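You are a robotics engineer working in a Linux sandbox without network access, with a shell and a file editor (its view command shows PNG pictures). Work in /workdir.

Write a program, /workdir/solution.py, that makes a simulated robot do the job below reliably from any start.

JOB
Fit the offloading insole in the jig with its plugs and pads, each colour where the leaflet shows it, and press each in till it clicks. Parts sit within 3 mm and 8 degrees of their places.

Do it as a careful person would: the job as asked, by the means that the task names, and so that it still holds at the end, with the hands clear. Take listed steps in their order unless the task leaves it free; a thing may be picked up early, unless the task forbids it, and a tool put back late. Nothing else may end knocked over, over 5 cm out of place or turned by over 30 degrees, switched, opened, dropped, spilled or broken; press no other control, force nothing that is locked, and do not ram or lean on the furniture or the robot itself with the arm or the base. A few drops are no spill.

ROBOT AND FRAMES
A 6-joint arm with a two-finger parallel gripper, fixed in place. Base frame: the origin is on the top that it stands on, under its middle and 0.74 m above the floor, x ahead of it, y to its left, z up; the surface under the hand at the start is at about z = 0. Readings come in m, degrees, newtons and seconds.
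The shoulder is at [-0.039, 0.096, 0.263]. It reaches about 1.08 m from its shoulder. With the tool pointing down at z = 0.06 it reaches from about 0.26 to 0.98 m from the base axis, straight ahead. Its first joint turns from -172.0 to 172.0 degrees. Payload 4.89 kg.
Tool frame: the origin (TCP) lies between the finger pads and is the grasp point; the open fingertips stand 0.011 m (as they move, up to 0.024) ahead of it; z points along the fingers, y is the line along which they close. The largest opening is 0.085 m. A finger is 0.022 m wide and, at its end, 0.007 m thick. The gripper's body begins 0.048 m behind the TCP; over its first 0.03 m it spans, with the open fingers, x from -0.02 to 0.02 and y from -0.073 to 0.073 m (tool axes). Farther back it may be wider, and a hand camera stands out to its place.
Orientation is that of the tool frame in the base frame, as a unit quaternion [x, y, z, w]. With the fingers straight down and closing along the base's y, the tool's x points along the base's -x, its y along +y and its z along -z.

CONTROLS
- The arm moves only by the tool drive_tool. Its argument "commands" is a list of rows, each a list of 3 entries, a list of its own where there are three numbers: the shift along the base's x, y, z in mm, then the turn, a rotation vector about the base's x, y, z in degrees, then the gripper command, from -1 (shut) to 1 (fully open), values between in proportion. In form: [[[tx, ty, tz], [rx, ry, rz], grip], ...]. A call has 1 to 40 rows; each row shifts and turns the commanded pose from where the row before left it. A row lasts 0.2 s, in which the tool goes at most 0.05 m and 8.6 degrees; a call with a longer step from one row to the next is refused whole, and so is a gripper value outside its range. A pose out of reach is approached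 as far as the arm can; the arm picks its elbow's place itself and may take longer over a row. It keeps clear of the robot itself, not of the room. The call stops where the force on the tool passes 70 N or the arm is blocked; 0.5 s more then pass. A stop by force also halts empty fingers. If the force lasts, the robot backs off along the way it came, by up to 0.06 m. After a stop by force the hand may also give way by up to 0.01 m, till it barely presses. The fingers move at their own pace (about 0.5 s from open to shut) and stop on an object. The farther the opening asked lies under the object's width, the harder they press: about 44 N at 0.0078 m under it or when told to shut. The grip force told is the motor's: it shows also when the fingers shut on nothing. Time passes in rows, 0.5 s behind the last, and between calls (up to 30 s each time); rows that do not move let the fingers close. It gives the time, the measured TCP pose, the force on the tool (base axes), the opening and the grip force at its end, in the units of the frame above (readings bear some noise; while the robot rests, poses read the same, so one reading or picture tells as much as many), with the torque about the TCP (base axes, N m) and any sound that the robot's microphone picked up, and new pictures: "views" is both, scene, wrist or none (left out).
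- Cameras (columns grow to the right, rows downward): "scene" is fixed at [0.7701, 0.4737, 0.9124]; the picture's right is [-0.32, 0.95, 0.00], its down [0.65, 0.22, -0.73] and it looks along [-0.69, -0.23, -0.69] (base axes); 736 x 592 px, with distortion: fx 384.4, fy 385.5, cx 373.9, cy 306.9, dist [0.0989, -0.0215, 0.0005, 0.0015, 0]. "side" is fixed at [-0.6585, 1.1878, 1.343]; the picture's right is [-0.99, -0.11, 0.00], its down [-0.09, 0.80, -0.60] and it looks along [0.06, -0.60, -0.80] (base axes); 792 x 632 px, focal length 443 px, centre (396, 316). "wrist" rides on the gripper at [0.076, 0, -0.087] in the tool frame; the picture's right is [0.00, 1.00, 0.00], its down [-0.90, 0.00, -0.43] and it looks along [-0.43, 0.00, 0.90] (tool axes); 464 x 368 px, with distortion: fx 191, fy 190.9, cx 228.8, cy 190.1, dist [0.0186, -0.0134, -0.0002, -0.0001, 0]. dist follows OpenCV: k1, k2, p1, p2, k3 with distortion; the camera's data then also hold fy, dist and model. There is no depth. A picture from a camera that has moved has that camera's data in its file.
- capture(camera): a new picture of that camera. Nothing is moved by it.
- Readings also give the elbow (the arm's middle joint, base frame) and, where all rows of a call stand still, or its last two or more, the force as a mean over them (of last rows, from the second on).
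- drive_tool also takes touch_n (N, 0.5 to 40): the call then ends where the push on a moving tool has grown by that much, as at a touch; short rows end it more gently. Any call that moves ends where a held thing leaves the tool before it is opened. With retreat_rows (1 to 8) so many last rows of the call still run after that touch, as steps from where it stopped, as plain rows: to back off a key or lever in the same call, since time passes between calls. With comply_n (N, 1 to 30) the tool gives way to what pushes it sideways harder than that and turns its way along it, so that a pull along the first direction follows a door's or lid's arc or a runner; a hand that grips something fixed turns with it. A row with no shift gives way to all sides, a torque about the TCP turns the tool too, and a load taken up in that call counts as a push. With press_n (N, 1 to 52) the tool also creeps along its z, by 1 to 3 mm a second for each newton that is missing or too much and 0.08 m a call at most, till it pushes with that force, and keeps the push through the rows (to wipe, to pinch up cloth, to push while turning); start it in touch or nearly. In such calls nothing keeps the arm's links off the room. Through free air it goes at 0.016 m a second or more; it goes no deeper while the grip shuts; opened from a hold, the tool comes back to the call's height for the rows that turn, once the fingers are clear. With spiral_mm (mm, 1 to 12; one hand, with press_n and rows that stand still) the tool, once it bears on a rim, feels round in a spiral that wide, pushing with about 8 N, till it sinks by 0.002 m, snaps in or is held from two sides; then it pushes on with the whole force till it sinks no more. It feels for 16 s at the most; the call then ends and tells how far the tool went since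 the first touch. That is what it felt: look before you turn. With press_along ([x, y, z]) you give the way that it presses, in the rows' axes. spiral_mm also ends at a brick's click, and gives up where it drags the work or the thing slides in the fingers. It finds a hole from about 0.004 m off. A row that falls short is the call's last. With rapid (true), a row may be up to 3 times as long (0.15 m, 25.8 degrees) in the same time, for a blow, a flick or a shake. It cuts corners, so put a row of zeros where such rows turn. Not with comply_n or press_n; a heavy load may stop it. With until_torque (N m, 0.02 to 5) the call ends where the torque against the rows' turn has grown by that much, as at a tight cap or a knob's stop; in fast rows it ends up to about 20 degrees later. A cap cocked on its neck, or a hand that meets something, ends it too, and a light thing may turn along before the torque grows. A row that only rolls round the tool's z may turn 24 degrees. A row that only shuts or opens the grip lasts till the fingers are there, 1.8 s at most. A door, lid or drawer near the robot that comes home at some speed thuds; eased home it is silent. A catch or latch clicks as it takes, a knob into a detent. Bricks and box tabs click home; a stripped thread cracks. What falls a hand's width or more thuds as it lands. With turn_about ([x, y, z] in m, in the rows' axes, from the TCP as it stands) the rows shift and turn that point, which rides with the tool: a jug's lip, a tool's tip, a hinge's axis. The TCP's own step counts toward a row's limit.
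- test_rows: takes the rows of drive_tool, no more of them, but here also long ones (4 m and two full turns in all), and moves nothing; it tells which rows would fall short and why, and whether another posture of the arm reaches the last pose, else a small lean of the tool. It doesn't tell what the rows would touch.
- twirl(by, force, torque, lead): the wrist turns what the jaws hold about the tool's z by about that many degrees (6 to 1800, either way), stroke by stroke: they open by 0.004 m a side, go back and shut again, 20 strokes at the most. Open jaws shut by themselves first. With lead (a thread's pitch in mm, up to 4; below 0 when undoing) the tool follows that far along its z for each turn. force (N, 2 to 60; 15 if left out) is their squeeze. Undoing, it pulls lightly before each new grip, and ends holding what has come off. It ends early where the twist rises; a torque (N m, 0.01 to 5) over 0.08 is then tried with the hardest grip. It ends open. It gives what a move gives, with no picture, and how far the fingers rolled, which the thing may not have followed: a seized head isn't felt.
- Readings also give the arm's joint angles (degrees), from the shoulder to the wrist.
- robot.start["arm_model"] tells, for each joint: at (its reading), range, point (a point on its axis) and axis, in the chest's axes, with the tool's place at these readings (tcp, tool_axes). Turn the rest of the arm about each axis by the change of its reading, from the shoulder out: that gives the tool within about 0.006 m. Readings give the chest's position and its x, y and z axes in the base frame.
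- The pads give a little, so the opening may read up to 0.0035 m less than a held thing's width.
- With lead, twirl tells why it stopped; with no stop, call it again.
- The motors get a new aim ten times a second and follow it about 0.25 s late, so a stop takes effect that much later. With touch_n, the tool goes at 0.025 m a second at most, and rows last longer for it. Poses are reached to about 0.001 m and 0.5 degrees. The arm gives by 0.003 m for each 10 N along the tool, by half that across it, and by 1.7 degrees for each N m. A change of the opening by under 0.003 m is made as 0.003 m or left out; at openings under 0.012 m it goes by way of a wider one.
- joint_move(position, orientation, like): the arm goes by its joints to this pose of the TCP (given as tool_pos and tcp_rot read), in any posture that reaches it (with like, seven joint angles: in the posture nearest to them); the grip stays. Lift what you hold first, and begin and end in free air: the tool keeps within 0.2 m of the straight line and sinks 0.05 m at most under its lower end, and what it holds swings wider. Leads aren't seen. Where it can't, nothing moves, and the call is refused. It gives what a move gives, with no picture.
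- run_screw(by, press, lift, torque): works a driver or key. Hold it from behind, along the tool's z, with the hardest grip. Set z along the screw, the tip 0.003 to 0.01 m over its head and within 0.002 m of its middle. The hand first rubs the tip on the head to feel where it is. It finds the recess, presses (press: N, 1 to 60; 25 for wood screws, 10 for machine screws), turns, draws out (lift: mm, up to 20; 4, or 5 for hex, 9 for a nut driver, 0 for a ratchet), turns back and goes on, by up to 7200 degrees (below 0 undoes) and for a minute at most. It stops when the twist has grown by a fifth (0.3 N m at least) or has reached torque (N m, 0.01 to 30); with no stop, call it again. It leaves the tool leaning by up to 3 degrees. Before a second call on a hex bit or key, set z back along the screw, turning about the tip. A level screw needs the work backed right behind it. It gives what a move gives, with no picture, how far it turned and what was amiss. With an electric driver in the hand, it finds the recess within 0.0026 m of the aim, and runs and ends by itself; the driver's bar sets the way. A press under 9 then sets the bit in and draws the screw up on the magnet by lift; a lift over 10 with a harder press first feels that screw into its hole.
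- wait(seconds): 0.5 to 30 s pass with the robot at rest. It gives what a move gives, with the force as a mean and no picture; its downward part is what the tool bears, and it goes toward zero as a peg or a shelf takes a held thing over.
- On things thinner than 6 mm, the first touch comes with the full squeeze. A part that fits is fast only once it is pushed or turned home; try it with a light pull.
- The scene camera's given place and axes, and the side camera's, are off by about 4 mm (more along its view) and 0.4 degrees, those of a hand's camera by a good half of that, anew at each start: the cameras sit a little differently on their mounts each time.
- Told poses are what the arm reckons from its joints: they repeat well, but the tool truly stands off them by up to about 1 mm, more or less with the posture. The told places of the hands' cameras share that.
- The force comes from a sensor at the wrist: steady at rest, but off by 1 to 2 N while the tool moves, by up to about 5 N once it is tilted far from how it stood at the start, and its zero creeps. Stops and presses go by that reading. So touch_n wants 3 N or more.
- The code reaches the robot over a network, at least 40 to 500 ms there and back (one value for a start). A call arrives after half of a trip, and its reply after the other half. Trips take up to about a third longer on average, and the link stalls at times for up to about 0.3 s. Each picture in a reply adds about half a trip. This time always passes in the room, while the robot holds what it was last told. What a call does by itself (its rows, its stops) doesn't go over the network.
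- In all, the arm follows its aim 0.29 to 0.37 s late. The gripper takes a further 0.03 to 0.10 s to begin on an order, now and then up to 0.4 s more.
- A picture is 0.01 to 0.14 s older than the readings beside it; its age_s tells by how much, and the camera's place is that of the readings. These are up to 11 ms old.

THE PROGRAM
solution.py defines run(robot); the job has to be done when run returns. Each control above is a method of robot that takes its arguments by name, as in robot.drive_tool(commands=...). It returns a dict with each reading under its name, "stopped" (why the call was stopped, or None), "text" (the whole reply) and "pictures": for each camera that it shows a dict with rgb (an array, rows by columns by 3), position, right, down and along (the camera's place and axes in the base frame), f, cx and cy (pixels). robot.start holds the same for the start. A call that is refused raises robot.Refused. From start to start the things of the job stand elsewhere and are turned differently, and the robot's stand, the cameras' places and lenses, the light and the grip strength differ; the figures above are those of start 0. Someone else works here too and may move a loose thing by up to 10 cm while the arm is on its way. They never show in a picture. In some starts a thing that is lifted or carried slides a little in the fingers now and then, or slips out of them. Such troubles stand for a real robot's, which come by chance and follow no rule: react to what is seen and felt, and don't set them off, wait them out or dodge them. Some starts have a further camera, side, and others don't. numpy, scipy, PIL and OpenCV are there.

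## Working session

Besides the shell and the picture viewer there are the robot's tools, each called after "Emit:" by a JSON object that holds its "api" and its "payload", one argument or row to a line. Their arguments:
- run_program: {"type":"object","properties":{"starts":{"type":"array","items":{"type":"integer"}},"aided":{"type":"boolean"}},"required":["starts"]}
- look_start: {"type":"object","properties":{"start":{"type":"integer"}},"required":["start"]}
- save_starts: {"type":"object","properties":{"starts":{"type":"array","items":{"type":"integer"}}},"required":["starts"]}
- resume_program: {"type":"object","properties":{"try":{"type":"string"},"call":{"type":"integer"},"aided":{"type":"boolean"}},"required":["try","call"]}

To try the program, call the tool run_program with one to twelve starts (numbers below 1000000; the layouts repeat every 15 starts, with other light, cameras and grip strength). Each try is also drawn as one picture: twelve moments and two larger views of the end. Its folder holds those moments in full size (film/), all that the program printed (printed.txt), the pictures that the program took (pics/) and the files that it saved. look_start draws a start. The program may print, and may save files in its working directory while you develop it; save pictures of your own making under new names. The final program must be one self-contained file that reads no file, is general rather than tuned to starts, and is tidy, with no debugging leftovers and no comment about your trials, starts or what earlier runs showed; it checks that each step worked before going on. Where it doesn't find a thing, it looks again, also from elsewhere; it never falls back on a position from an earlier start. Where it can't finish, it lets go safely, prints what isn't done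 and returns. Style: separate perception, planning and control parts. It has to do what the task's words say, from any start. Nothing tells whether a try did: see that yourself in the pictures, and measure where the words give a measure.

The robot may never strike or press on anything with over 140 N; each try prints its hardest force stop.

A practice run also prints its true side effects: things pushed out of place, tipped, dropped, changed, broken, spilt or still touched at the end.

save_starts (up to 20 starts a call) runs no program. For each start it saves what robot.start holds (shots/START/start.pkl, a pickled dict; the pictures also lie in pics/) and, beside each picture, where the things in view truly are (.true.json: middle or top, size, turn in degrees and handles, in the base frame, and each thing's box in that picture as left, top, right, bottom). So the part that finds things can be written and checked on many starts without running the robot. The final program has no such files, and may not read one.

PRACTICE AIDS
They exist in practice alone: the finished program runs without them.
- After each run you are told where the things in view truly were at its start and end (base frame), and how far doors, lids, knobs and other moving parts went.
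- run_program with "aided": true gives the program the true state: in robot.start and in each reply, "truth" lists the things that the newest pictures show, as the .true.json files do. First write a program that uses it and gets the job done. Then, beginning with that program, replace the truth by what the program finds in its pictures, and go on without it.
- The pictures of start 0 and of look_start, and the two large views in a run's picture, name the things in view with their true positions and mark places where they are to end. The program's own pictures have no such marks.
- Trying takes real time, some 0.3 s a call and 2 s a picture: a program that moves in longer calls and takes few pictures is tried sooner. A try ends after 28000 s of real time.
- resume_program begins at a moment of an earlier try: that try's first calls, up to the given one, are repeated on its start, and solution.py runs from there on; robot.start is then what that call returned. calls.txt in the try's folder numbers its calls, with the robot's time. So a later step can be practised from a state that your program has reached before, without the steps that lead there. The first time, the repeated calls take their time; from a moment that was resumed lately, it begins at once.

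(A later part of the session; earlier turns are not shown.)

```bash
cd /workdir && cat src/40_arm.py src/44_fitter.py
```

```text
# ======================================================================================
# Control: the arm
# ======================================================================================

class Setback(Exception):
    """A move didn't work out; the step can be tried afresh."""


class InsoleMoved(Setback):
    """The insole has to be found again."""


class Unfinished(Exception):
    """A step can't be done."""


class Arm:
    """The robot's moves and senses in terms of poses.

    Rows are steps of the commanded pose, which the tool trails a little, so both are kept.
    """

    TRAIL = np.array([0.55, 0.55, 0.55, 0.3, 0.3, 0.3])

    def __init__(self, robot):
        self.robot = robot
        self.room = Room(Kinematics(robot.start))
        self.asked = MAX_OPENING
        self.clicks = 0
        self.camera_offset = Pose()
        self.mounts = []
        self.read(robot.start)
        self.hand_view(robot.start["pictures"]["wrist"])
        self.commanded = self.tool

    def read(self, reading):
        self.reading = reading
        self.tool = Pose(Rotation.from_quat(reading["tcp_rot"]).as_matrix(), reading["tool_pos"])
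        self.opening = reading["gripper_width"]
        self.flipped = reading["joint angles"][5] < 0
        self.halted = reading["stopped"] or next(
            (line for line in reading["text"].splitlines() if line.startswith("out of reach")), None)
        self.clicks += any(line.startswith("heard") and ("snap" in line or "click" in line)
                           for line in reading["text"].splitlines())

    @property
    def mount(self):
        """The hand camera's told pose in the tool's frame, averaged over the readings' noise."""
        return self.mounts[0].nudged(np.mean([mount.step_from(self.mounts[0]) for mount in self.mounts], axis=0))

    def hand_view(self, picture):
        view = View(picture)
        self.mounts.append(self.tool.inv() @ view.told)
        self.tool = view.tool = view.told @ self.mount.inv()
        view.camera, view.opening = view.told @ self.camera_offset, self.opening
        return view

    def look(self):
        return self.hand_view(self.robot.capture(camera="wrist")["pictures"]["wrist"])

    def rows(self, steps):
        grip = float(np.clip(2 * self.asked / MAX_OPENING - 1, -1, 1))
        return [[list(map(float, step[:3])), list(map(float, step[3:])), grip] for step in steps]

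    def drive(self, steps, **options):
        """Runs steps (mm and degrees) as rows; tells whether they ran to their end."""
        for first in range(0, len(steps), 40):
            self.read(self.robot.drive_tool(commands=self.rows(steps[first:first + 40]), **options))
            if self.halted:
                self.commanded = self.tool
                return False
        self.commanded = functools.reduce(Pose.nudged, steps, self.commanded)
        if np.linalg.norm(self.reading["force"]) < 3.5:
            self.commanded = self.tool.nudged(np.clip(self.commanded.step_from(self.tool), -self.TRAIL, self.TRAIL))
        return True

    def steps_to(self, goal, length, start=None):
        step = goal.step_from(start or self.commanded)
        count = int(max(np.linalg.norm(step[:3]) * MM / length, np.linalg.norm(step[3:]) / 7.5)) + 1
        return [step / count] * count

    def line(self, goal, length=0.02):
        return self.drive(self.steps_to(goal, length))

    def line_up(self, goal):
        """Goes to a goal close by and corrects what the tool is then off sideways."""
        self.line(goal, 6 * MM)
        for _ in range(2):
            error = goal.step_from(self.tool) * [1, 1, 0, 0, 0, 0]
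            if np.abs(error).max() > 0.55:
                self.drive([0.8 * error * (np.abs(error) > 0.55)])

    def rise(self, height, length=0.02):
        return self.line(self.commanded.shifted(height * UP), length)

    @property
    def upward_force(self):
        return self.reading["force"][2]

    def feel(self, goal, slow=6 * MM, force=4):
        """Goes straight to a goal, the last stretch slowly; tells how far short a touch stopped it."""
        way = unit(goal.p - self.commanded.p)
        near = goal.shifted(-way * min(slow, np.linalg.norm(goal.p - self.commanded.p) / 2))
        if self.drive(self.steps_to(near, 4 * MM) + self.steps_to(goal, 1 * MM, near), touch_n=force):
            return 0.0
        return max(0.0, (goal.p - self.tool.p) @ way)

    def grip(self, opening):
        self.asked = opening
        self.drive([np.zeros(6)])

    def holds(self, width):
        return -4 * MM < self.opening - width < 3 * MM and self.reading["finger_force"] > 4

    def steps_along(self, path):
        return [b.step_from(a) for a, b in zip([self.commanded] + path, path)]

    def accepts(self, path):
        """Whether the robot itself, which is stricter about its own body, can follow a path."""
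        if all(np.linalg.norm((pose.p - self.room.kinematics.origin)[:2]) > 0.3 for pose in path):
            return True
        steps = self.steps_along(path[::-(len(path) // 40 + 1)][::-1])
        return "every row is in reach" in self.robot.test_rows(commands=self.rows(steps))["text"]

    def go(self, goal, opening=None):
        """Goes by a clear route, with the jaws as they are or set to an opening on the way."""
        self.asked = self.asked if opening is None else opening
        routes = self.room.routes(self.commanded, goal, Stance(self.flipped, max(self.asked, self.opening)))
        path = next(filter(self.accepts, routes), None)
        if path is None:
            raise Setback("there is no clear route")
        if not self.drive(self.steps_along(path) or [np.zeros(6)]):
            raise Setback(f"the arm didn't get there ({self.halted})")

    def set_posture(self, flipped):
        """Turns the wrist over, with an empty hand and in free air, if it isn't that way yet."""
        if flipped == self.flipped:
            return
        for place in self.room.flip_places(self.tool)[:9:2]:
            angles = self.room.kinematics.solve(place, flipped)[0]
            self.go(place, REST_OPENING)
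            try:
                self.read(self.robot.joint_move(position=place.p.tolist(), like=np.insert(angles, 2, 0).tolist(),
                                                orientation=Rotation.from_matrix(place.R).as_quat().tolist()))
            except self.robot.Refused:
                continue
            self.commanded = self.tool
            if flipped == self.flipped:
                return
        raise Setback("the wrist didn't turn over")

    def view(self, point, distance, slant=0, heading=None, taken=()):
        """Brings the hand camera to the best free viewpoint of a point and takes a picture."""
        mount, failures = self.mount @ self.camera_offset, 0
        now = self.room.coordinates(self.tool, self.flipped)[3]
        options = viewpoints(point, distance, slant, mount, now if heading is None else heading,
                             heading is not None, taken)
        options = [(cost + 12 * (flipped != self.flipped), flipped, tool)
                   for cost, tool in options for flipped in (False, True)]
        for _, flipped, tool in sorted(options, key=lambda option: option[0]):
            if (self.room.clearance(tool, Stance(flipped)) > Room.MARGIN
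                    and self.room.in_line_of_sight(tool(mount.p), point)):
                try:
                    self.set_posture(flipped)
                    self.go(tool, REST_OPENING)
                    return self.look()
                except Setback:
                    failures += 1
                    if failures > 5:
                        break
        raise Setback("there is no free viewpoint")


# ======================================================================================
# Control: the job
# ======================================================================================

class Fitter:
    """Takes the parts to their sockets and presses them home."""

    ATTEMPTS = 14
    SQUEEZE = 7 * MM
    ENTRY = 2.9 * MM
    MOST_FORCE = 57
    STIFFNESS = 10 / (3 * MM)

    def __init__(self, arm, scout):
        self.arm, self.scout, self.room = arm, scout, arm.room
        self.in_hand = None

    def fit(self, socket, colour):
        """Fits one part and tells whether it clicked; one that lies awkwardly is first set upright."""
        near, tried, nudged = socket.mouth(self.room.insole).p, [], False
        for _ in range(self.ATTEMPTS):
            try:
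                lead = self.scout.search(colour, near)
                near = lead.position
                if np.linalg.norm((near - socket.middle(self.room.insole))[:2]) < 6 * MM and not nudged:
                    nudged = True
                    self.hover_over(socket)
                    return self.press(socket, colour)
                self.arm.set_posture(self.posture(near, socket))
                part = self.scout.measure(lead)
                now = self.arm.tool, self.arm.flipped
                plan = plan_fitting(part, socket, self.room, *now, tried) if part.upright else None
                if plan is not None:
                    self.take(part, plan, tried)
                    self.insert(socket, plan)
                    return self.press(socket, colour)
                plan = plan_moving(part, self.room, self.scout.spots_for(part.position, socket), *now, tried)
                if plan is None:
                    raise Setback(f"there is no room to grip the {colour} part")
                self.take(part, plan, tried)
                near, nudged = self.put_down(plan.drop), False
            except Setback as setback:
                print(f"{socket.name}: {setback}; trying again")
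                near = self.recover(socket, near)
                if isinstance(setback, InsoleMoved):
                    self.scout.relocate_insole()
        raise Unfinished(f"the {colour} part could not be fitted")

    def posture(self, position, socket):
        """Whether to flip the wrist so as to reach a part and, if it can be, its socket too."""
        at_part, at_socket = (self.room.postures_at(p) for p in (position, socket.middle(self.room.insole)))
        if not at_part:
            return bool(np.linalg.norm(position[:2]) < 0.5)
        return min(at_part, key=lambda flipped: (flipped not in at_socket, flipped != self.arm.flipped))

    def take(self, part, plan, tried):
        """Grips a part and lifts it; a pick that fails is noted as tried."""
        arm = self.arm
        tried.append(plan.pick)
        self.scout.expect(part.colour, part.position)
        arm.set_posture(plan.stance.flipped)
        arm.go(backed_off(plan.pick), plan.stance.opening)
        if arm.feel(plan.pick, force=5) < 2.5 * MM:
            arm.grip(plan.width - self.SQUEEZE)
        if not arm.holds(plan.width):
            arm.grip(plan.stance.opening)
            arm.line(backed_off(plan.pick))
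            raise Setback(f"the {part.colour} part wasn't gripped")
        tried.pop()
        self.scout.keep(self.scout.sightings[:-1])
        self.in_hand = (part, plan)
        plan.hold = plan.hold.shifted(arm.tool.inv()(plan.pick.p) * [1, 0, 1])
        arm.line(backed_off(plan.pick), 0.01)
        self.check_hold()

    def check_hold(self):
        part, plan = self.in_hand
        if not self.arm.holds(plan.width):
            raise Setback(f"the {part.colour} part slipped")

    def put_down(self, drop):
        """Lowers the held part till it touches, lets go, and tells where it lies."""
        arm, (part, plan) = self.arm, self.in_hand
        arm.go(drop.shifted(APPROACH * UP))
        arm.feel(drop.shifted(-0.8 * MM * UP), 12 * MM)
        place = arm.tool(plan.hold(part.shape.centre))
        self.let_go(plan.width + 10 * MM)
        arm.line(backed_off(arm.commanded, 0.02).shifted(0.02 * UP), 0.01)
        self.scout.expect(part.colour, place)
        return place

    def let_go(self, opening):
        self.arm.grip(min(opening, MAX_OPENING))
        self.in_hand = None

    def recover(self, socket, near):
        """Frees the hand after a setback and tells where to look for the part next."""
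        if self.in_hand is None:
            return near
        arm, (part, plan) = self.arm, self.in_hand
        _, tilt, height = best_release(part.shape, plan.hold, plan.width)
        spots = self.scout.spots_for(arm.tool.p, socket)[arm.flipped]
        drop = plan_release(self.room, spots, plan.hold, part.shape, tilt, height - 2 * MM, arm.tool, plan.stance)
        for place in (drop or plan.pick, plan.pick):
            if arm.reading["finger_force"] > 4:
                with contextlib.suppress(Setback):
                    return self.put_down(place)
        if arm.reading["finger_force"] > 4:
            arm.feel(Pose(arm.tool.R, [*arm.tool.p[:2], fingertip_reach(plan.width)]), 0.03)
            self.let_go(plan.width + 10 * MM)
            arm.rise(0.04)
        self.in_hand, place = None, np.r_[arm.tool([0, 0, 0.024])[:2], LYING_HEIGHT]
        self.scout.expect(part.colour, place)
        return place

    def measure_hold(self, view, leeway, clutter=0):
        """Refines the held part's pose in the hand from a picture."""
        part, plan = self.in_hand
        hold = fit_held(view, part.shape, plan.hold, clutter)
        if hold is None or abs(hold.p[0] - plan.hold.p[0]) > leeway:
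            raise Setback("the part has shifted in the fingers")
        plan.hold = hold

    def aim(self, socket, plan):
        """From a picture of both, the tool pose that puts the held part in its socket's mouth."""
        view, shape = self.arm.look(), socket.shape
        hidden = view.hand_mask() | view.fill([(view.tool @ plan.hold)(shape.points)], 5)
        insole, share = fit_insole(view, self.room.insole, [1.5, 1.5, 0.4, 0.1, 0.1, 0.3], self.scout.empty, hidden)
        if share < 0.6:
            raise InsoleMoved("the insole isn't where it was")
        before = plan.hold
        self.measure_hold(view, 1.2 * MM, rim_mask(view, insole.pose))
        held, mouth = view.tool @ before.nudged(plan.hold.step_from(before) / 2), socket.mouth(insole.pose)
        spin = turn("z", wrap(mouth.yaw - held.yaw, 360 / shape.symmetry))
        return Pose(spin @ view.tool.R, mouth.p + spin @ (view.tool.p - held.p))

    def insert(self, socket, plan):
        """Lowers the held part into the mouth of its pocket, feeling round if need be, and lets go."""
        arm = self.arm
        self.measure_hold(arm.look(), 1.8 * MM)
        arm.go(plan.drop.shifted(APPROACH * UP))
        arm.line(plan.drop.shifted(HOVER * UP - 3 * MM * plan.drop.R[:, 0]), 0.008)
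        self.check_hold()
        mouth, rest = self.aim(socket, plan), arm.upward_force
        arm.line_up(mouth.shifted(3 * MM * UP))
        arm.drive([np.r_[0, 0, (mouth.p[2] - self.ENTRY - arm.commanded.p[2]) / MM / 4, 0, 0, 0]] * 4)
        if mouth.p[2] - arm.tool.p[2] < 1.8 * MM or arm.upward_force - rest > 2.5:
            arm.rise(mouth.p[2] + MM - arm.commanded.p[2])
            arm.drive([np.zeros(6)] * 2, press_n=8, spiral_mm=3)
        self.check_hold()
        if mouth.p[2] - arm.tool.p[2] < 1.8 * MM:
            arm.rise(HOVER)
            raise Setback("the part doesn't enter its pocket")
        self.let_go(plan.width + 6 * MM)
        arm.rise(socket.shape.height + 8 * MM, 0.008)

    def hover_over(self, socket):
        """Brings the empty hand over a socket."""
        arm, point = self.arm, socket.middle(self.room.insole)
        arm.set_posture(self.posture(point, socket))
        heading = self.room.coordinates(arm.tool, arm.flipped)[3]
        tools = [Pose(hand_down(heading + swing), point + 0.025 * UP) for swing in sorted(range(-150, 181, 30), key=abs)]
        tool = next((tool for tool in tools if workable(self.room, tool, Stance(arm.flipped))), tools[0])
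        arm.go(tool.shifted(APPROACH * UP), REST_OPENING)

    def press(self, socket, colour):
        """Presses the part with the shut fingertips, harder by degrees; tells whether it clicked."""
        arm, clicks, middle = self.arm, self.arm.clicks, socket.middle(self.room.insole)
        seated = Pose(arm.commanded.R, middle + (socket.shape.height - POCKET_DEPTH + fingertip_reach(0)) * UP)
        arm.asked = 0.0
        arm.drive(arm.steps_to(seated.shifted(0.015 * UP), 0.008) + [np.zeros(6)] * 2)
        rest = arm.upward_force
        if not self.bed_in(seated):
            arm.rise(0.03)
            self.scout.expect(colour, middle)
            raise Setback("the part lies askew on its pocket")
        for _ in range(9):
            missing = self.MOST_FORCE - (arm.upward_force - rest)
            if arm.clicks > clicks or missing < 4:
                break
            arm.drive([np.r_[0, 0, -min(10, missing) / self.STIFFNESS / MM / 2, 0, 0, 0]] * 2)
        arm.line(seated.shifted(0.035 * UP), 0.012)
        self.scout.filled.append(socket)
        self.scout.keep([s for s in self.scout.sightings if np.linalg.norm((s.position - middle)[:2]) > 8 * MM])
        return arm.clicks > clicks

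    def bed_in(self, seated):
        """Feels for the part and nudges it while it stands too high; tells whether it has sunk in."""
        arm = self.arm
        for x, y in ((3, 0), (-3, 0), (0, 3), (0, -3), (0, 0)):
            if arm.feel(seated.shifted(-2 * MM * UP), 0.01, 5) < 6 * MM:
                return True
            slide = np.r_[seated.R @ [x, y, 0], 0, 0, 0]
            arm.drive([np.r_[0, 0, -2, 0, 0, 0]] * 2 + [slide, np.zeros(6), np.r_[0, 0, 8, 0, 0, 0], -slide])
        return False


def run(robot):
    arm = Arm(robot)
    scout = Scout(arm)
    fitter = Fitter(arm, scout)
    undone = [socket.name for socket in SOCKETS]
    try:
        scout.find_insole()
        steps = scout.read_leaflet()
        scout.survey_boards()
        for socket, colour in steps:
            try:
                if not fitter.fit(socket, colour):
                    raise Unfinished(f"the {colour} part was pressed, but no click was heard")
                undone.remove(socket.name)
                print(f"{socket.name}: the {colour} part clicked in")
            except (Unfinished, Setback) as reason:
                print(f"{socket.name}: {reason}")
    except (Unfinished, Setback, robot.Refused) as reason:
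        print(f"Stopped: {reason}")
    arm.rise(max(0.0, 0.15 - arm.tool.p[2]))
    print("Not done: " + ", ".join(undone) if undone else "All parts are fitted.")
```

```bash
cd /workdir && cat src/00_head.py src/10_kit.py src/20_see.py src/22_fit.py
```

```text
"""Fits the offloading insole with its plugs and pads, as its leaflet shows.

The file has four parts: geometry (what the hand and the kit look like), perception (where
things are in pictures), planning (grasps and clear paths) and control (the moves and the job).
Lengths are in metres and angles in degrees unless a name says otherwise.
"""
import contextlib
import functools
import itertools
from dataclasses import dataclass

import cv2
import numpy as np
from scipy import ndimage
from scipy.optimize import least_squares
from scipy.spatial import ConvexHull, cKDTree
from scipy.spatial.transform import Rotation

MM = 0.001
UP = np.array([0.0, 0.0, 1.0])


# ======================================================================================
# Geometry: poses
# ======================================================================================

def unit(v):
    v = np.asarray(v, float)
    return v / np.maximum(np.linalg.norm(v, axis=-1, keepdims=True), 1e-12)


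def turn(axis, degrees):
    """Rotation matrix about an axis, given as a vector or as 'x', 'y' or 'z'."""
    if isinstance(axis, str):
        axis = np.eye(3)["xyz".index(axis)]
    return cv2.Rodrigues(unit(axis) * np.radians(degrees))[0]


def rotvec(matrix):
    return Rotation.from_matrix(matrix).as_rotvec(degrees=True)


def from_rotvec(vector):
    return cv2.Rodrigues(np.radians(np.asarray(vector, float)))[0]


def wrap(degrees, period=360.0):
    return (degrees + period / 2) % period - period / 2


def angle_between(a, b):
    return np.degrees(np.arccos(np.clip(unit(a) @ unit(b), -1, 1)))


def shortest_turn(a, b):
    """The least rotation that takes direction a to direction b."""
    axis = np.cross(a, b)
    return turn(axis, angle_between(a, b)) if np.linalg.norm(axis) > 1e-9 else np.eye(3)


class Pose:
    """A rigid placement: rotation matrix R and position p."""

    def __init__(self, R=None, p=(0, 0, 0)):
        self.R = np.eye(3) if R is None else np.array(R, float)
        self.p = np.array(p, float)

    def __matmul__(self, other):
        return Pose(self.R @ other.R, self.R @ other.p + self.p)

    def __call__(self, points):
        return np.asarray(points, float) @ self.R.T + self.p

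    def inv(self):
        return Pose(self.R.T, -self.R.T @ self.p)

    def shifted(self, shift):
        return Pose(self.R, self.p + shift)

    def nudged(self, step):
        """Moved by step[:3] (mm) and turned in place by step[3:] (degrees), in the outer axes."""
        return Pose(from_rotvec(step[3:]) @ self.R, self.p + np.asarray(step[:3]) * MM)

    def step_from(self, other):
        """The step with which other.nudged gives this pose."""
        return np.r_[(self.p - other.p) / MM, rotvec(self.R @ other.R.T)]

    @property
    def yaw(self):
        return np.degrees(np.arctan2(self.R[1, 0] - self.R[0, 1], self.R[0, 0] + self.R[1, 1]))

    @property
    def tilt(self):
        return angle_between(self.R[:, 2], UP)


def level(position, yaw):
    return Pose(turn("z", yaw), position)


FINGERS_DOWN = np.diag([-1.0, 1.0, -1.0])


def hand_down(yaw):
    """Tool axes with the fingers down and the hand camera looking towards this bearing."""
    return turn("z", yaw) @ FINGERS_DOWN


# ======================================================================================
# Geometry: the hand and the kit
# ======================================================================================

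MAX_OPENING, REST_OPENING = 0.085, 0.026
FINGER_WIDTH = 0.022
FINGER_THICKNESS = 0.007


def fingertip_reach(opening):
    """How far the fingertips stand ahead of the TCP; they swing forward as the jaws close."""
    return float(np.interp(opening, [0, 0.014, 0.025, 0.04, 0.055, 0.07, 0.085],
                           [0.0236, 0.0238, 0.0235, 0.0222, 0.0196, 0.016, 0.0106]))


def hand_solids(opening):
    """Convex pieces (tool frame) that cover what the hand camera sees of the hand."""
    tip, half = fingertip_reach(opening), opening / 2
    solids = [np.array(list(itertools.product((-0.02, 0.03), (-0.09, 0.09), (-0.075, -0.05))))]
    for side in (-1, 1):
        for width, section in ((0.011, [(0, 0), (0.007, 0), (0, 0.04), (0.014, 0.04), (0.014, 0.012)]),
                               (0.015, [(0.002, 0.03), (0.018, 0.028), (0.045, 0.06), (0, 0.085), (0.055, 0.085)])):
            solids.append(np.array([[x, side * (half + y), tip - z] for x in (-width, width) for y, z in section]))
    return solids


def rounded_outline(circles, corners, grow=0.0):
    """Anticlockwise convex outline round regular polygons, each given as (x, y, radius) in mm."""
    a = np.arange(corners) * 2 * np.pi / corners
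    points = np.vstack([np.c_[x + (r + grow) * np.cos(a), y + (r + grow) * np.sin(a)] for x, y, r in circles])
    return points[ConvexHull(points).vertices] * MM


def at_height(outline, z):
    return np.c_[outline, np.full(len(outline), z)]


class Shape:
    """A convex part: a lead-in chamfer, an upright wall, and on top a narrow bevel or a crown.

    Its frame lies in the middle of its underside and has the insole's axes when it is fitted.
    """

    LEAD_IN, WALL_TOP, BEVEL = 1 * MM, 10 * MM, 0.5 * MM
    WAIST = (LEAD_IN + WALL_TOP) / 2

    def __init__(self, circles, corners, crown=0, symmetry=1):
        self.middle = rounded_outline(circles, corners).mean(axis=0)
        ring = lambda grow: rounded_outline(circles, corners, grow / MM / np.cos(np.pi / corners)) - self.middle
        self.outline, self.pocket = ring(0), ring(0.4 * MM)
        layers = [(ring(-self.LEAD_IN), 0), (self.outline, self.LEAD_IN), (self.outline, self.WALL_TOP)]
        if crown:
            layers += [(self.outline * np.cos(a), self.WALL_TOP + crown * MM * np.sin(a))
                       for a in np.radians([24, 46, 68, 86])]
        else:
            layers += [(ring(-self.BEVEL), self.WALL_TOP + self.BEVEL)]
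        self.points = np.vstack([at_height(*layer) for layer in layers])
        self.flat_top = not crown
        self.height = self.points[:, 2].max()
        self.centre = np.array([0, 0, self.WAIST])
        self.radius = np.linalg.norm(self.outline, axis=1).max()
        moments = cv2.moments(np.float32(self.outline / MM))
        self.area = moments["m00"] * MM * MM
        self.centroid = np.array([moments["m10"], moments["m01"], 0]) / moments["m00"] * MM
        self.symmetry = symmetry
        self.long_axis = unit([*np.subtract(circles[-1], circles[0])[:2], 0]) if crown else np.array([1.0, 0, 0])

    def equivalents(self):
        """The turns about its axis after which the part looks the same."""
        return [Pose(turn("z", 360 * k / self.symmetry)) for k in range(self.symmetry)]

    def overturned(self, pose):
        """The pose with the wall in the same place, but top and underside swapped."""
        R, pivot = pose.R @ turn(self.long_axis, 180), self.centre + self.centroid
        return Pose(R, pose(pivot) - R @ pivot)


HEXAGON = Shape([(0, 0, 8.08)], 6, symmetry=6)
HEEL = Shape([(-108, 0, 18)], 24, symmetry=12)
ARCH = Shape([(-54, 12, 7), (-16, 14, 12)], 12, crown=7)
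WEDGE = Shape([(-62, -20, 9.5), (-6, -27, 6.5)], 12, crown=3)
DOME = Shape([(12, -3, 7), (29, 0, 14)], 12, crown=5)
TOE_BAR = Shape([(98, 2, 7.5), (84, -22, 6)], 12, crown=3)

SHAPE_OF = {"red": HEXAGON, "yellow": HEXAGON, "blue": HEXAGON, "pink": HEEL,
            "purple": WEDGE, "green": ARCH, "orange": TOE_BAR, "teal": DOME}

# Colours as log(red / green), log(blue / green) and brightness, all relative to the insole's.
TINTS = {"red": (0.78, -0.01, 0.9), "yellow": (0.09, -0.75, 1.0), "blue": (-0.39, 0.43, 0.85),
         "pink": (0.34, 0.17, 1.0), "purple": (0.2, 0.51, 0.95), "green": (-0.51, -0.43, 0.8),
         "orange": (0.4, -0.62, 1.05), "teal": (-0.74, 0.09, 0.85),
         "wood": (0.13, -0.23, 0.97), "insole": (0.0, 0.0, 1.0), "table": (-0.05, 0.07, 1.0),
         "jig": (-0.1, 0.2, 0.65)}


@dataclass(eq=False)
class Socket:
    """A pocket of the insole. The insole's frame lies on its top, with x towards the toes."""
    name: str
    shape: Shape
    place: np.ndarray

    @property
    def rim(self):
        return self.shape.pocket + self.place

    def mouth(self, insole):
        return insole @ Pose(p=[*self.place, 0])

    def middle(self, insole):
        return self.mouth(insole)(self.shape.centroid)


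SOCKETS = [Socket(name, HEXAGON, np.array(place) * MM) for name, place in (
    ("big toe", (116, 26)), ("first ball", (63, 36)), ("second ball", (66, 18)),
    ("third ball", (64, 0)), ("fourth ball", (58, -17.5)), ("fifth ball", (50, -35)))]
SOCKETS += [Socket(name, shape, shape.middle) for name, shape in (
    ("heel", HEEL), ("side wedge", WEDGE), ("arch", ARCH), ("toe bar", TOE_BAR), ("forefoot dome", DOME))]

INSOLE_EDGE = MM * np.array([
    (141.73, 21.49), (137.79, 30.37), (132.73, 36.73), (124.83, 42.64), (116.75, 45.74),
    (108.03, 47.00), (84.54, 49.14), (65.00, 51.03), (52.74, 51.77), (43.49, 50.57), (31.45, 48.24),
    (4.25, 41.75), (-19.28, 36.42), (-33.52, 34.49), (-43.00, 34.05), (-56.24, 34.24), (-81.98, 35.60),
    (-107.50, 36.83), (-115.26, 35.53), (-124.08, 32.14), (-132.02, 26.02), (-137.04, 19.77),
    (-141.60, 9.84), (-142.81, -1.25), (-141.55, -9.27), (-138.12, -18.06), (-132.44, -25.69),
    (-124.37, -31.96), (-115.05, -35.72), (-99.99, -37.42), (-60.02, -40.55), (-26.03, -43.28),
    (-2.00, -45.98), (29.99, -49.37), (55.50, -51.97), (68.50, -49.75), (74.85, -47.15),
    (80.95, -44.42), (110.65, -27.00), (128.62, -16.19), (133.00, -12.50), (139.20, -3.72),
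    (142.00, 3.75), (142.97, 13.25)])
JIG = np.array([[-0.163, -0.07], [0.163, -0.07], [0.163, 0.078], [-0.163, 0.078]])
BOARD_TOP, JIG_TOP, INSOLE_TOP = 0.008, 0.011, 0.023
POCKET_DEPTH = 0.009

# The leaflet's frame lies on the table under the middle of its lower edge, with y to its back.
LEAFLET_WIDTH, LEAFLET_DEPTH, LEAFLET_HEIGHT = 0.42, 0.2, 0.265
SHEET = Pose(turn("x", 60))
PLAN_ORIGIN, PLAN_SCALE = np.array([0.136, 0.0517, 0]), 0.427
STEP_ORDER = ("red", "yellow", "blue", "pink", "purple", "green", "orange", "teal")

# ======================================================================================
# Perception: pictures and colours
# ======================================================================================

def raster(low, high, cell, z=0.0):
    """A level grid of points, rows along y and columns along x."""
    x, y = np.meshgrid(np.arange(low[0], high[0], cell), np.arange(low[1], high[1], cell))
    return np.stack([x, y, np.full_like(x, z)], -1)


def paint(canvas, polygon, low, cell, value):
    """Fills a polygon, given in metres, on the image of a raster."""
    cv2.fillPoly(canvas, [np.round((polygon[:, :2] - low) / cell * 16).astype(np.int32)], value, shift=4)


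class View:
    """One picture with its camera; for the hand camera also the tool's pose and opening."""

    def __init__(self, picture):
        self.rgb = np.asarray(picture["rgb"], np.float32)
        axes = np.array([picture["right"], picture["down"], picture["along"]]).T
        self.told = Pose(Rotation.from_matrix(axes).as_matrix(), picture["position"])
        self.camera = self.told
        self.focal = np.array([picture["f"], picture.get("fy", picture["f"])])
        self.centre = np.array([picture["cx"], picture["cy"]])
        self.dist = np.array(picture.get("dist", [0] * 5), float)
        self.size = np.array(self.rgb.shape[1::-1])
        self.tool = None
        self.opening = None
        self.labels = None

    def project(self, points, camera=None):
        """Pixels of points; those behind the camera or far off its axis land far outside."""
        camera = camera or self.camera
        q = (np.asarray(points, float) - camera.p) @ camera.R
        xy = q[..., :2] / np.maximum(q[..., 2:], 1e-4)
        x, y = xy[..., 0], xy[..., 1]
        k1, k2, p1, p2, k3 = self.dist
        r2 = np.minimum(x * x + y * y, 2.5)
        scale = 1 + r2 * (k1 + r2 * (k2 + r2 * k3))
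        skew = 2 * (p1 * np.clip(y, -2, 2) + p2 * np.clip(x, -2, 2))
        return np.stack([x * (scale + skew) + p2 * r2, y * (scale + skew) + p1 * r2], -1) * self.focal + self.centre

    def rays(self, pixels):
        K = np.array([[self.focal[0], 0, self.centre[0]], [0, self.focal[1], self.centre[1]], [0, 0, 1]])
        xy = cv2.undistortPoints(np.array(pixels, float).reshape(-1, 1, 2), K, self.dist).reshape(-1, 2)
        return unit(np.c_[xy, np.ones(len(xy))]) @ self.camera.R.T

    def on_plane(self, pixels, plane):
        """Where the pixels' rays meet the xy plane of a pose, or a level plane at a height."""
        plane = plane if isinstance(plane, Pose) else Pose(p=[0, 0, plane])
        rays, normal = self.rays(pixels), plane.R[:, 2]
        return self.camera.p + rays * ((plane.p - self.camera.p) @ normal / (rays @ normal))[:, None]

    def inside(self, pixels, margin=2):
        return ((pixels >= margin) & (pixels <= self.size - 1 - margin)).all(axis=-1)

    def sample(self, pixels, image=None, method=cv2.INTER_CUBIC):
        image = self.rgb if image is None else image
        grid = np.clip(np.atleast_2d(pixels), -9, 9999).astype(np.float32)
        values = cv2.remap(image, grid if grid.ndim == 3 else grid[None], None, method,
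                           borderMode=cv2.BORDER_REPLICATE)
        return values if grid.ndim == 3 else values[0]

    def fill(self, solids, grow=0):
        """Mask of the pixels covered by convex solids, each given by its corners."""
        mask = np.zeros(self.rgb.shape[:2], np.uint8)
        for corners in solids:
            ahead = corners[(corners - self.camera.p) @ self.camera.R[:, 2] > 0.005]
            if len(ahead) > 2:
                hull = cv2.convexHull(np.clip(self.project(ahead), -5000, 5000).astype(np.float32))
                cv2.fillConvexPoly(mask, np.round(hull * 16).astype(np.int32), 1, shift=4)
        return cv2.dilate(mask, np.ones((2 * grow + 1,) * 2, np.uint8))

    def hand_mask(self, grow=3):
        if self.tool is None:
            return self.fill([])
        return self.fill([self.tool(solid) for solid in hand_solids(self.opening)], grow)

    def look_up(self, points, image, method=cv2.INTER_NEAREST):
        """An image's values where points appear, and whether each is in sight beside the hand."""
        pixels = self.project(points)
        in_sight = self.inside(pixels) & (self.sample(pixels, self.hand_mask(), cv2.INTER_NEAREST) == 0)
        return self.sample(pixels, image, method), in_sight


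class Palette:
    """Names each pixel's colour, in any shade, given what the insole looks like in this light."""

    NAMES = [*TINTS, "dark"]

    def __init__(self, white):
        self.white = np.asarray(white, float)
        samples, names = [], []
        for index, (name, (red, blue, brightness)) in enumerate(TINTS.items()):
            for shade in np.geomspace(0.1, 1.45 if name in SHAPE_OF else 1.9, 110):
                for depth in (0.88, 1.0, 1.12):
                    depth *= 1 + 0.12 * max(0.0, -np.log(shade))
                    tint = np.exp(depth * np.array([red, 0, blue]))
                    samples.append(np.minimum(self.white * tint / tint.max() * brightness * shade, 255))
                    names.append(index)
        cells = np.stack(np.meshgrid(*[np.arange(2.0, 256, 4)] * 3, indexing="ij"), -1).reshape(-1, 3)
        table = np.array(names, np.uint8)[cKDTree(self._hue_space(np.array(samples))).query(self._hue_space(cells))[1]]
        table[cells.max(axis=1) < 30] = self.index("dark")
        table[cells.min(axis=1) > 240] = self.index("table")
        self.table = table.reshape(64, 64, 64)

    @staticmethod
    def _hue_space(rgb):
        logs = np.log(rgb + 8)
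        grey = logs.mean(axis=-1, keepdims=True)
        return logs - 0.6 * grey

    def index(self, name):
        return self.NAMES.index(name)

    def label(self, view):
        if view.labels is None:
            cells = np.clip(cv2.GaussianBlur(view.rgb, (0, 0), 0.7), 0, 255).astype(np.uint8) >> 2
            view.labels = self.table[cells[..., 0], cells[..., 1], cells[..., 2]]
        return view.labels

    def mask(self, view, colour):
        mask = (self.label(view) == self.index(colour)).astype(np.uint8)
        return cv2.morphologyEx(mask, cv2.MORPH_OPEN, np.ones((3, 3), np.uint8))

# ======================================================================================
# Perception: outlines and pose fitting
# ======================================================================================

@dataclass
class Blob:
    """A connected patch of one colour."""
    view: View
    colour: str
    pixel: np.ndarray
    area: float
    hull: np.ndarray


def find_blobs(view, palette, colour, hidden=None, least=10):
    mask = palette.mask(view, colour)
    if hidden is not None:
        mask[hidden > 0] = 0
    count, regions, stats, centres = cv2.connectedComponentsWithStats(mask)
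    blobs = []
    for k in range(1, count):
        if stats[k, cv2.CC_STAT_AREA] >= least:
            hull = cv2.convexHull(np.argwhere(regions == k)[:, ::-1].astype(np.float32))[:, 0]
            blobs.append(Blob(view, colour, centres[k], float(stats[k, cv2.CC_STAT_AREA]), hull))
    return blobs


def along_polygon(polygon, spacing):
    """Evenly spaced points round an anticlockwise polygon, and their outward normals."""
    closed = np.vstack([polygon, polygon[:1]])
    run = np.r_[0, np.cumsum(np.linalg.norm(np.diff(closed, axis=0), axis=1))]
    at = np.linspace(0, run[-1], max(12, int(run[-1] / spacing)), endpoint=False)
    point = lambda s: np.c_[np.interp(s % run[-1], run, closed[:, 0]), np.interp(s % run[-1], run, closed[:, 1])]
    tangent = unit(point(at + 1.5 * spacing) - point(at - 1.5 * spacing))
    return point(at), np.c_[tangent[:, 1], -tangent[:, 0]]


class Outline:
    """A blob's border to a fraction of a pixel, with the uncertainty of each point."""

    def __init__(self, blob, hidden=None):
        self.view = view = blob.view
        self.blob = blob
        points, normals = along_polygon(blob.hull, 1.3)
        points = points + 0.5 * normals
        for _ in range(2):
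            offset, sigma = self._cross(points, normals)
            points = points + offset[:, None] * normals
        keep = (sigma < 1.0) & view.inside(points, 4)
        if hidden is not None:
            keep &= view.sample(points, hidden, cv2.INTER_NEAREST) == 0
        self.points, self.sigma = points[keep], sigma[keep]
        self.seen = keep.mean()

    def _cross(self, points, normals):
        """Where the part's colour is half mixed with what lies behind, whatever the shading."""
        steps = np.arange(-3.0, 3.01, 0.25)
        profile = self.view.sample(points[:, None] + steps[None, :, None] * normals[:, None])
        inner, outer = profile[:, 2:6].mean(axis=1), profile[:, -4:].mean(axis=1)
        spread = 9 * np.eye(3) + 0.04 * inner[:, :, None] * inner[:, None] + 0.005 * outer[:, :, None] * outer[:, None]
        weights = np.linalg.solve(spread, (outer - inner)[..., None])[..., 0]
        contrast = np.maximum((weights * (outer - inner)).sum(axis=1), 1e-6)
        mix = np.einsum("nsc,nc->ns", profile - inner[:, None], weights) / contrast[:, None] - 0.5
        rises = (mix[:, :-1] <= 0) & (mix[:, 1:] > 0)
        k, rows = np.argmin(np.where(rises, np.abs(steps[:-1] + 0.125), 9), axis=1), np.arange(len(points))
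        offset = steps[k] - 0.25 * mix[rows, k] / np.maximum(mix[rows, k + 1] - mix[rows, k], 1e-6)
        found = rises[rows, k] & (np.abs(offset) < 2)
        return np.where(found, offset, 0), np.where(found, np.hypot(0.12, 1.2 / np.sqrt(contrast)), 9)

    def errors(self, shape, pose):
        """Distances (in sigmas) of the border from the shape's silhouette, and their gradient."""
        corners = pose(shape.points)
        pixels = self.view.project(corners)
        first = cv2.convexHull(pixels.astype(np.float32), returnPoints=False)[:, 0]
        second = np.roll(first, -1)
        edge = pixels[second] - pixels[first]
        length = np.maximum(np.hypot(edge[:, 0], edge[:, 1]), 1e-6)
        normal = np.c_[edge[:, 1], -edge[:, 0]] / length[:, None]
        beyond = self.points @ normal.T - (pixels[first] * normal).sum(axis=1)
        k = np.argmax(beyond, axis=1)
        share = np.clip(((self.points - pixels[first[k]]) * edge[k]).sum(axis=1) / length[k] ** 2, 0, 1)[:, None]
        places = corners[first[k]] * (1 - share) + corners[second[k]] * share
        slope = pixel_slope(self.view, places, normal[k], pose.p)
        return beyond[np.arange(len(k)), k] / self.sigma, slope / self.sigma[:, None]


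def pixel_slope(view, places, normals, pivot):
    """Pixels that points move along image normals for each mm and degree of a step about a pivot."""
    q = (places - view.camera.p) @ view.camera.R
    scaled = normals * view.focal / q[:, 2:]
    pull = np.c_[scaled, -(scaled * q[:, :2]).sum(axis=1) / q[:, 2]] @ view.camera.R.T
    return np.c_[pull * MM, np.radians(np.cross(places - pivot, pull))]


def belief(sigmas, axes=None):
    """Information matrix for a pose known to these mm and degrees along and about some axes."""
    frame = np.kron(np.eye(2), np.eye(3) if axes is None else axes)
    return frame @ np.diag(1.0 / np.square(sigmas)) @ frame.T


@dataclass
class Fit:
    pose: Pose
    misfit: float
    information: np.ndarray


def fit_pose(errors, start, prior, rounds=12, expected=None):
    """Robust Gauss-Newton fit of a pose, held near the expected one by the prior information."""
    pose, expected = start, expected or start
    for k in range(rounds):
        error, slope = errors(pose)
        scale = max(1.5, 1.5 * np.median(np.abs(error))) if len(error) else 1.0
        weight = 0.25 / (1 + (error / scale) ** 2) / (scale / 1.5) ** 2
        information = (slope.T * weight) @ slope
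        step = np.linalg.solve(information + prior + 1e-3 * np.eye(6),
                               slope.T @ (weight * error) - prior @ pose.step_from(expected))
        pose = pose.nudged(step / max(1.0, np.abs(step[:3]).max() / 8, np.abs(step[3:]).max() / 15))
        if np.abs(step).max() < 0.02:
            break
    misfit = float(np.mean(np.log1p((error / 1.5) ** 2))) if len(error) else 9.0
    return Fit(pose, misfit, information)


def fit_shape(shape, outlines, start, prior, rounds=12, expected=None):
    def errors(pose):
        each = [outline.errors(shape, pose) for outline in outlines]
        return np.concatenate([e for e, _ in each]), np.vstack([s for _, s in each])
    return fit_pose(errors, start, prior, rounds, expected)
```

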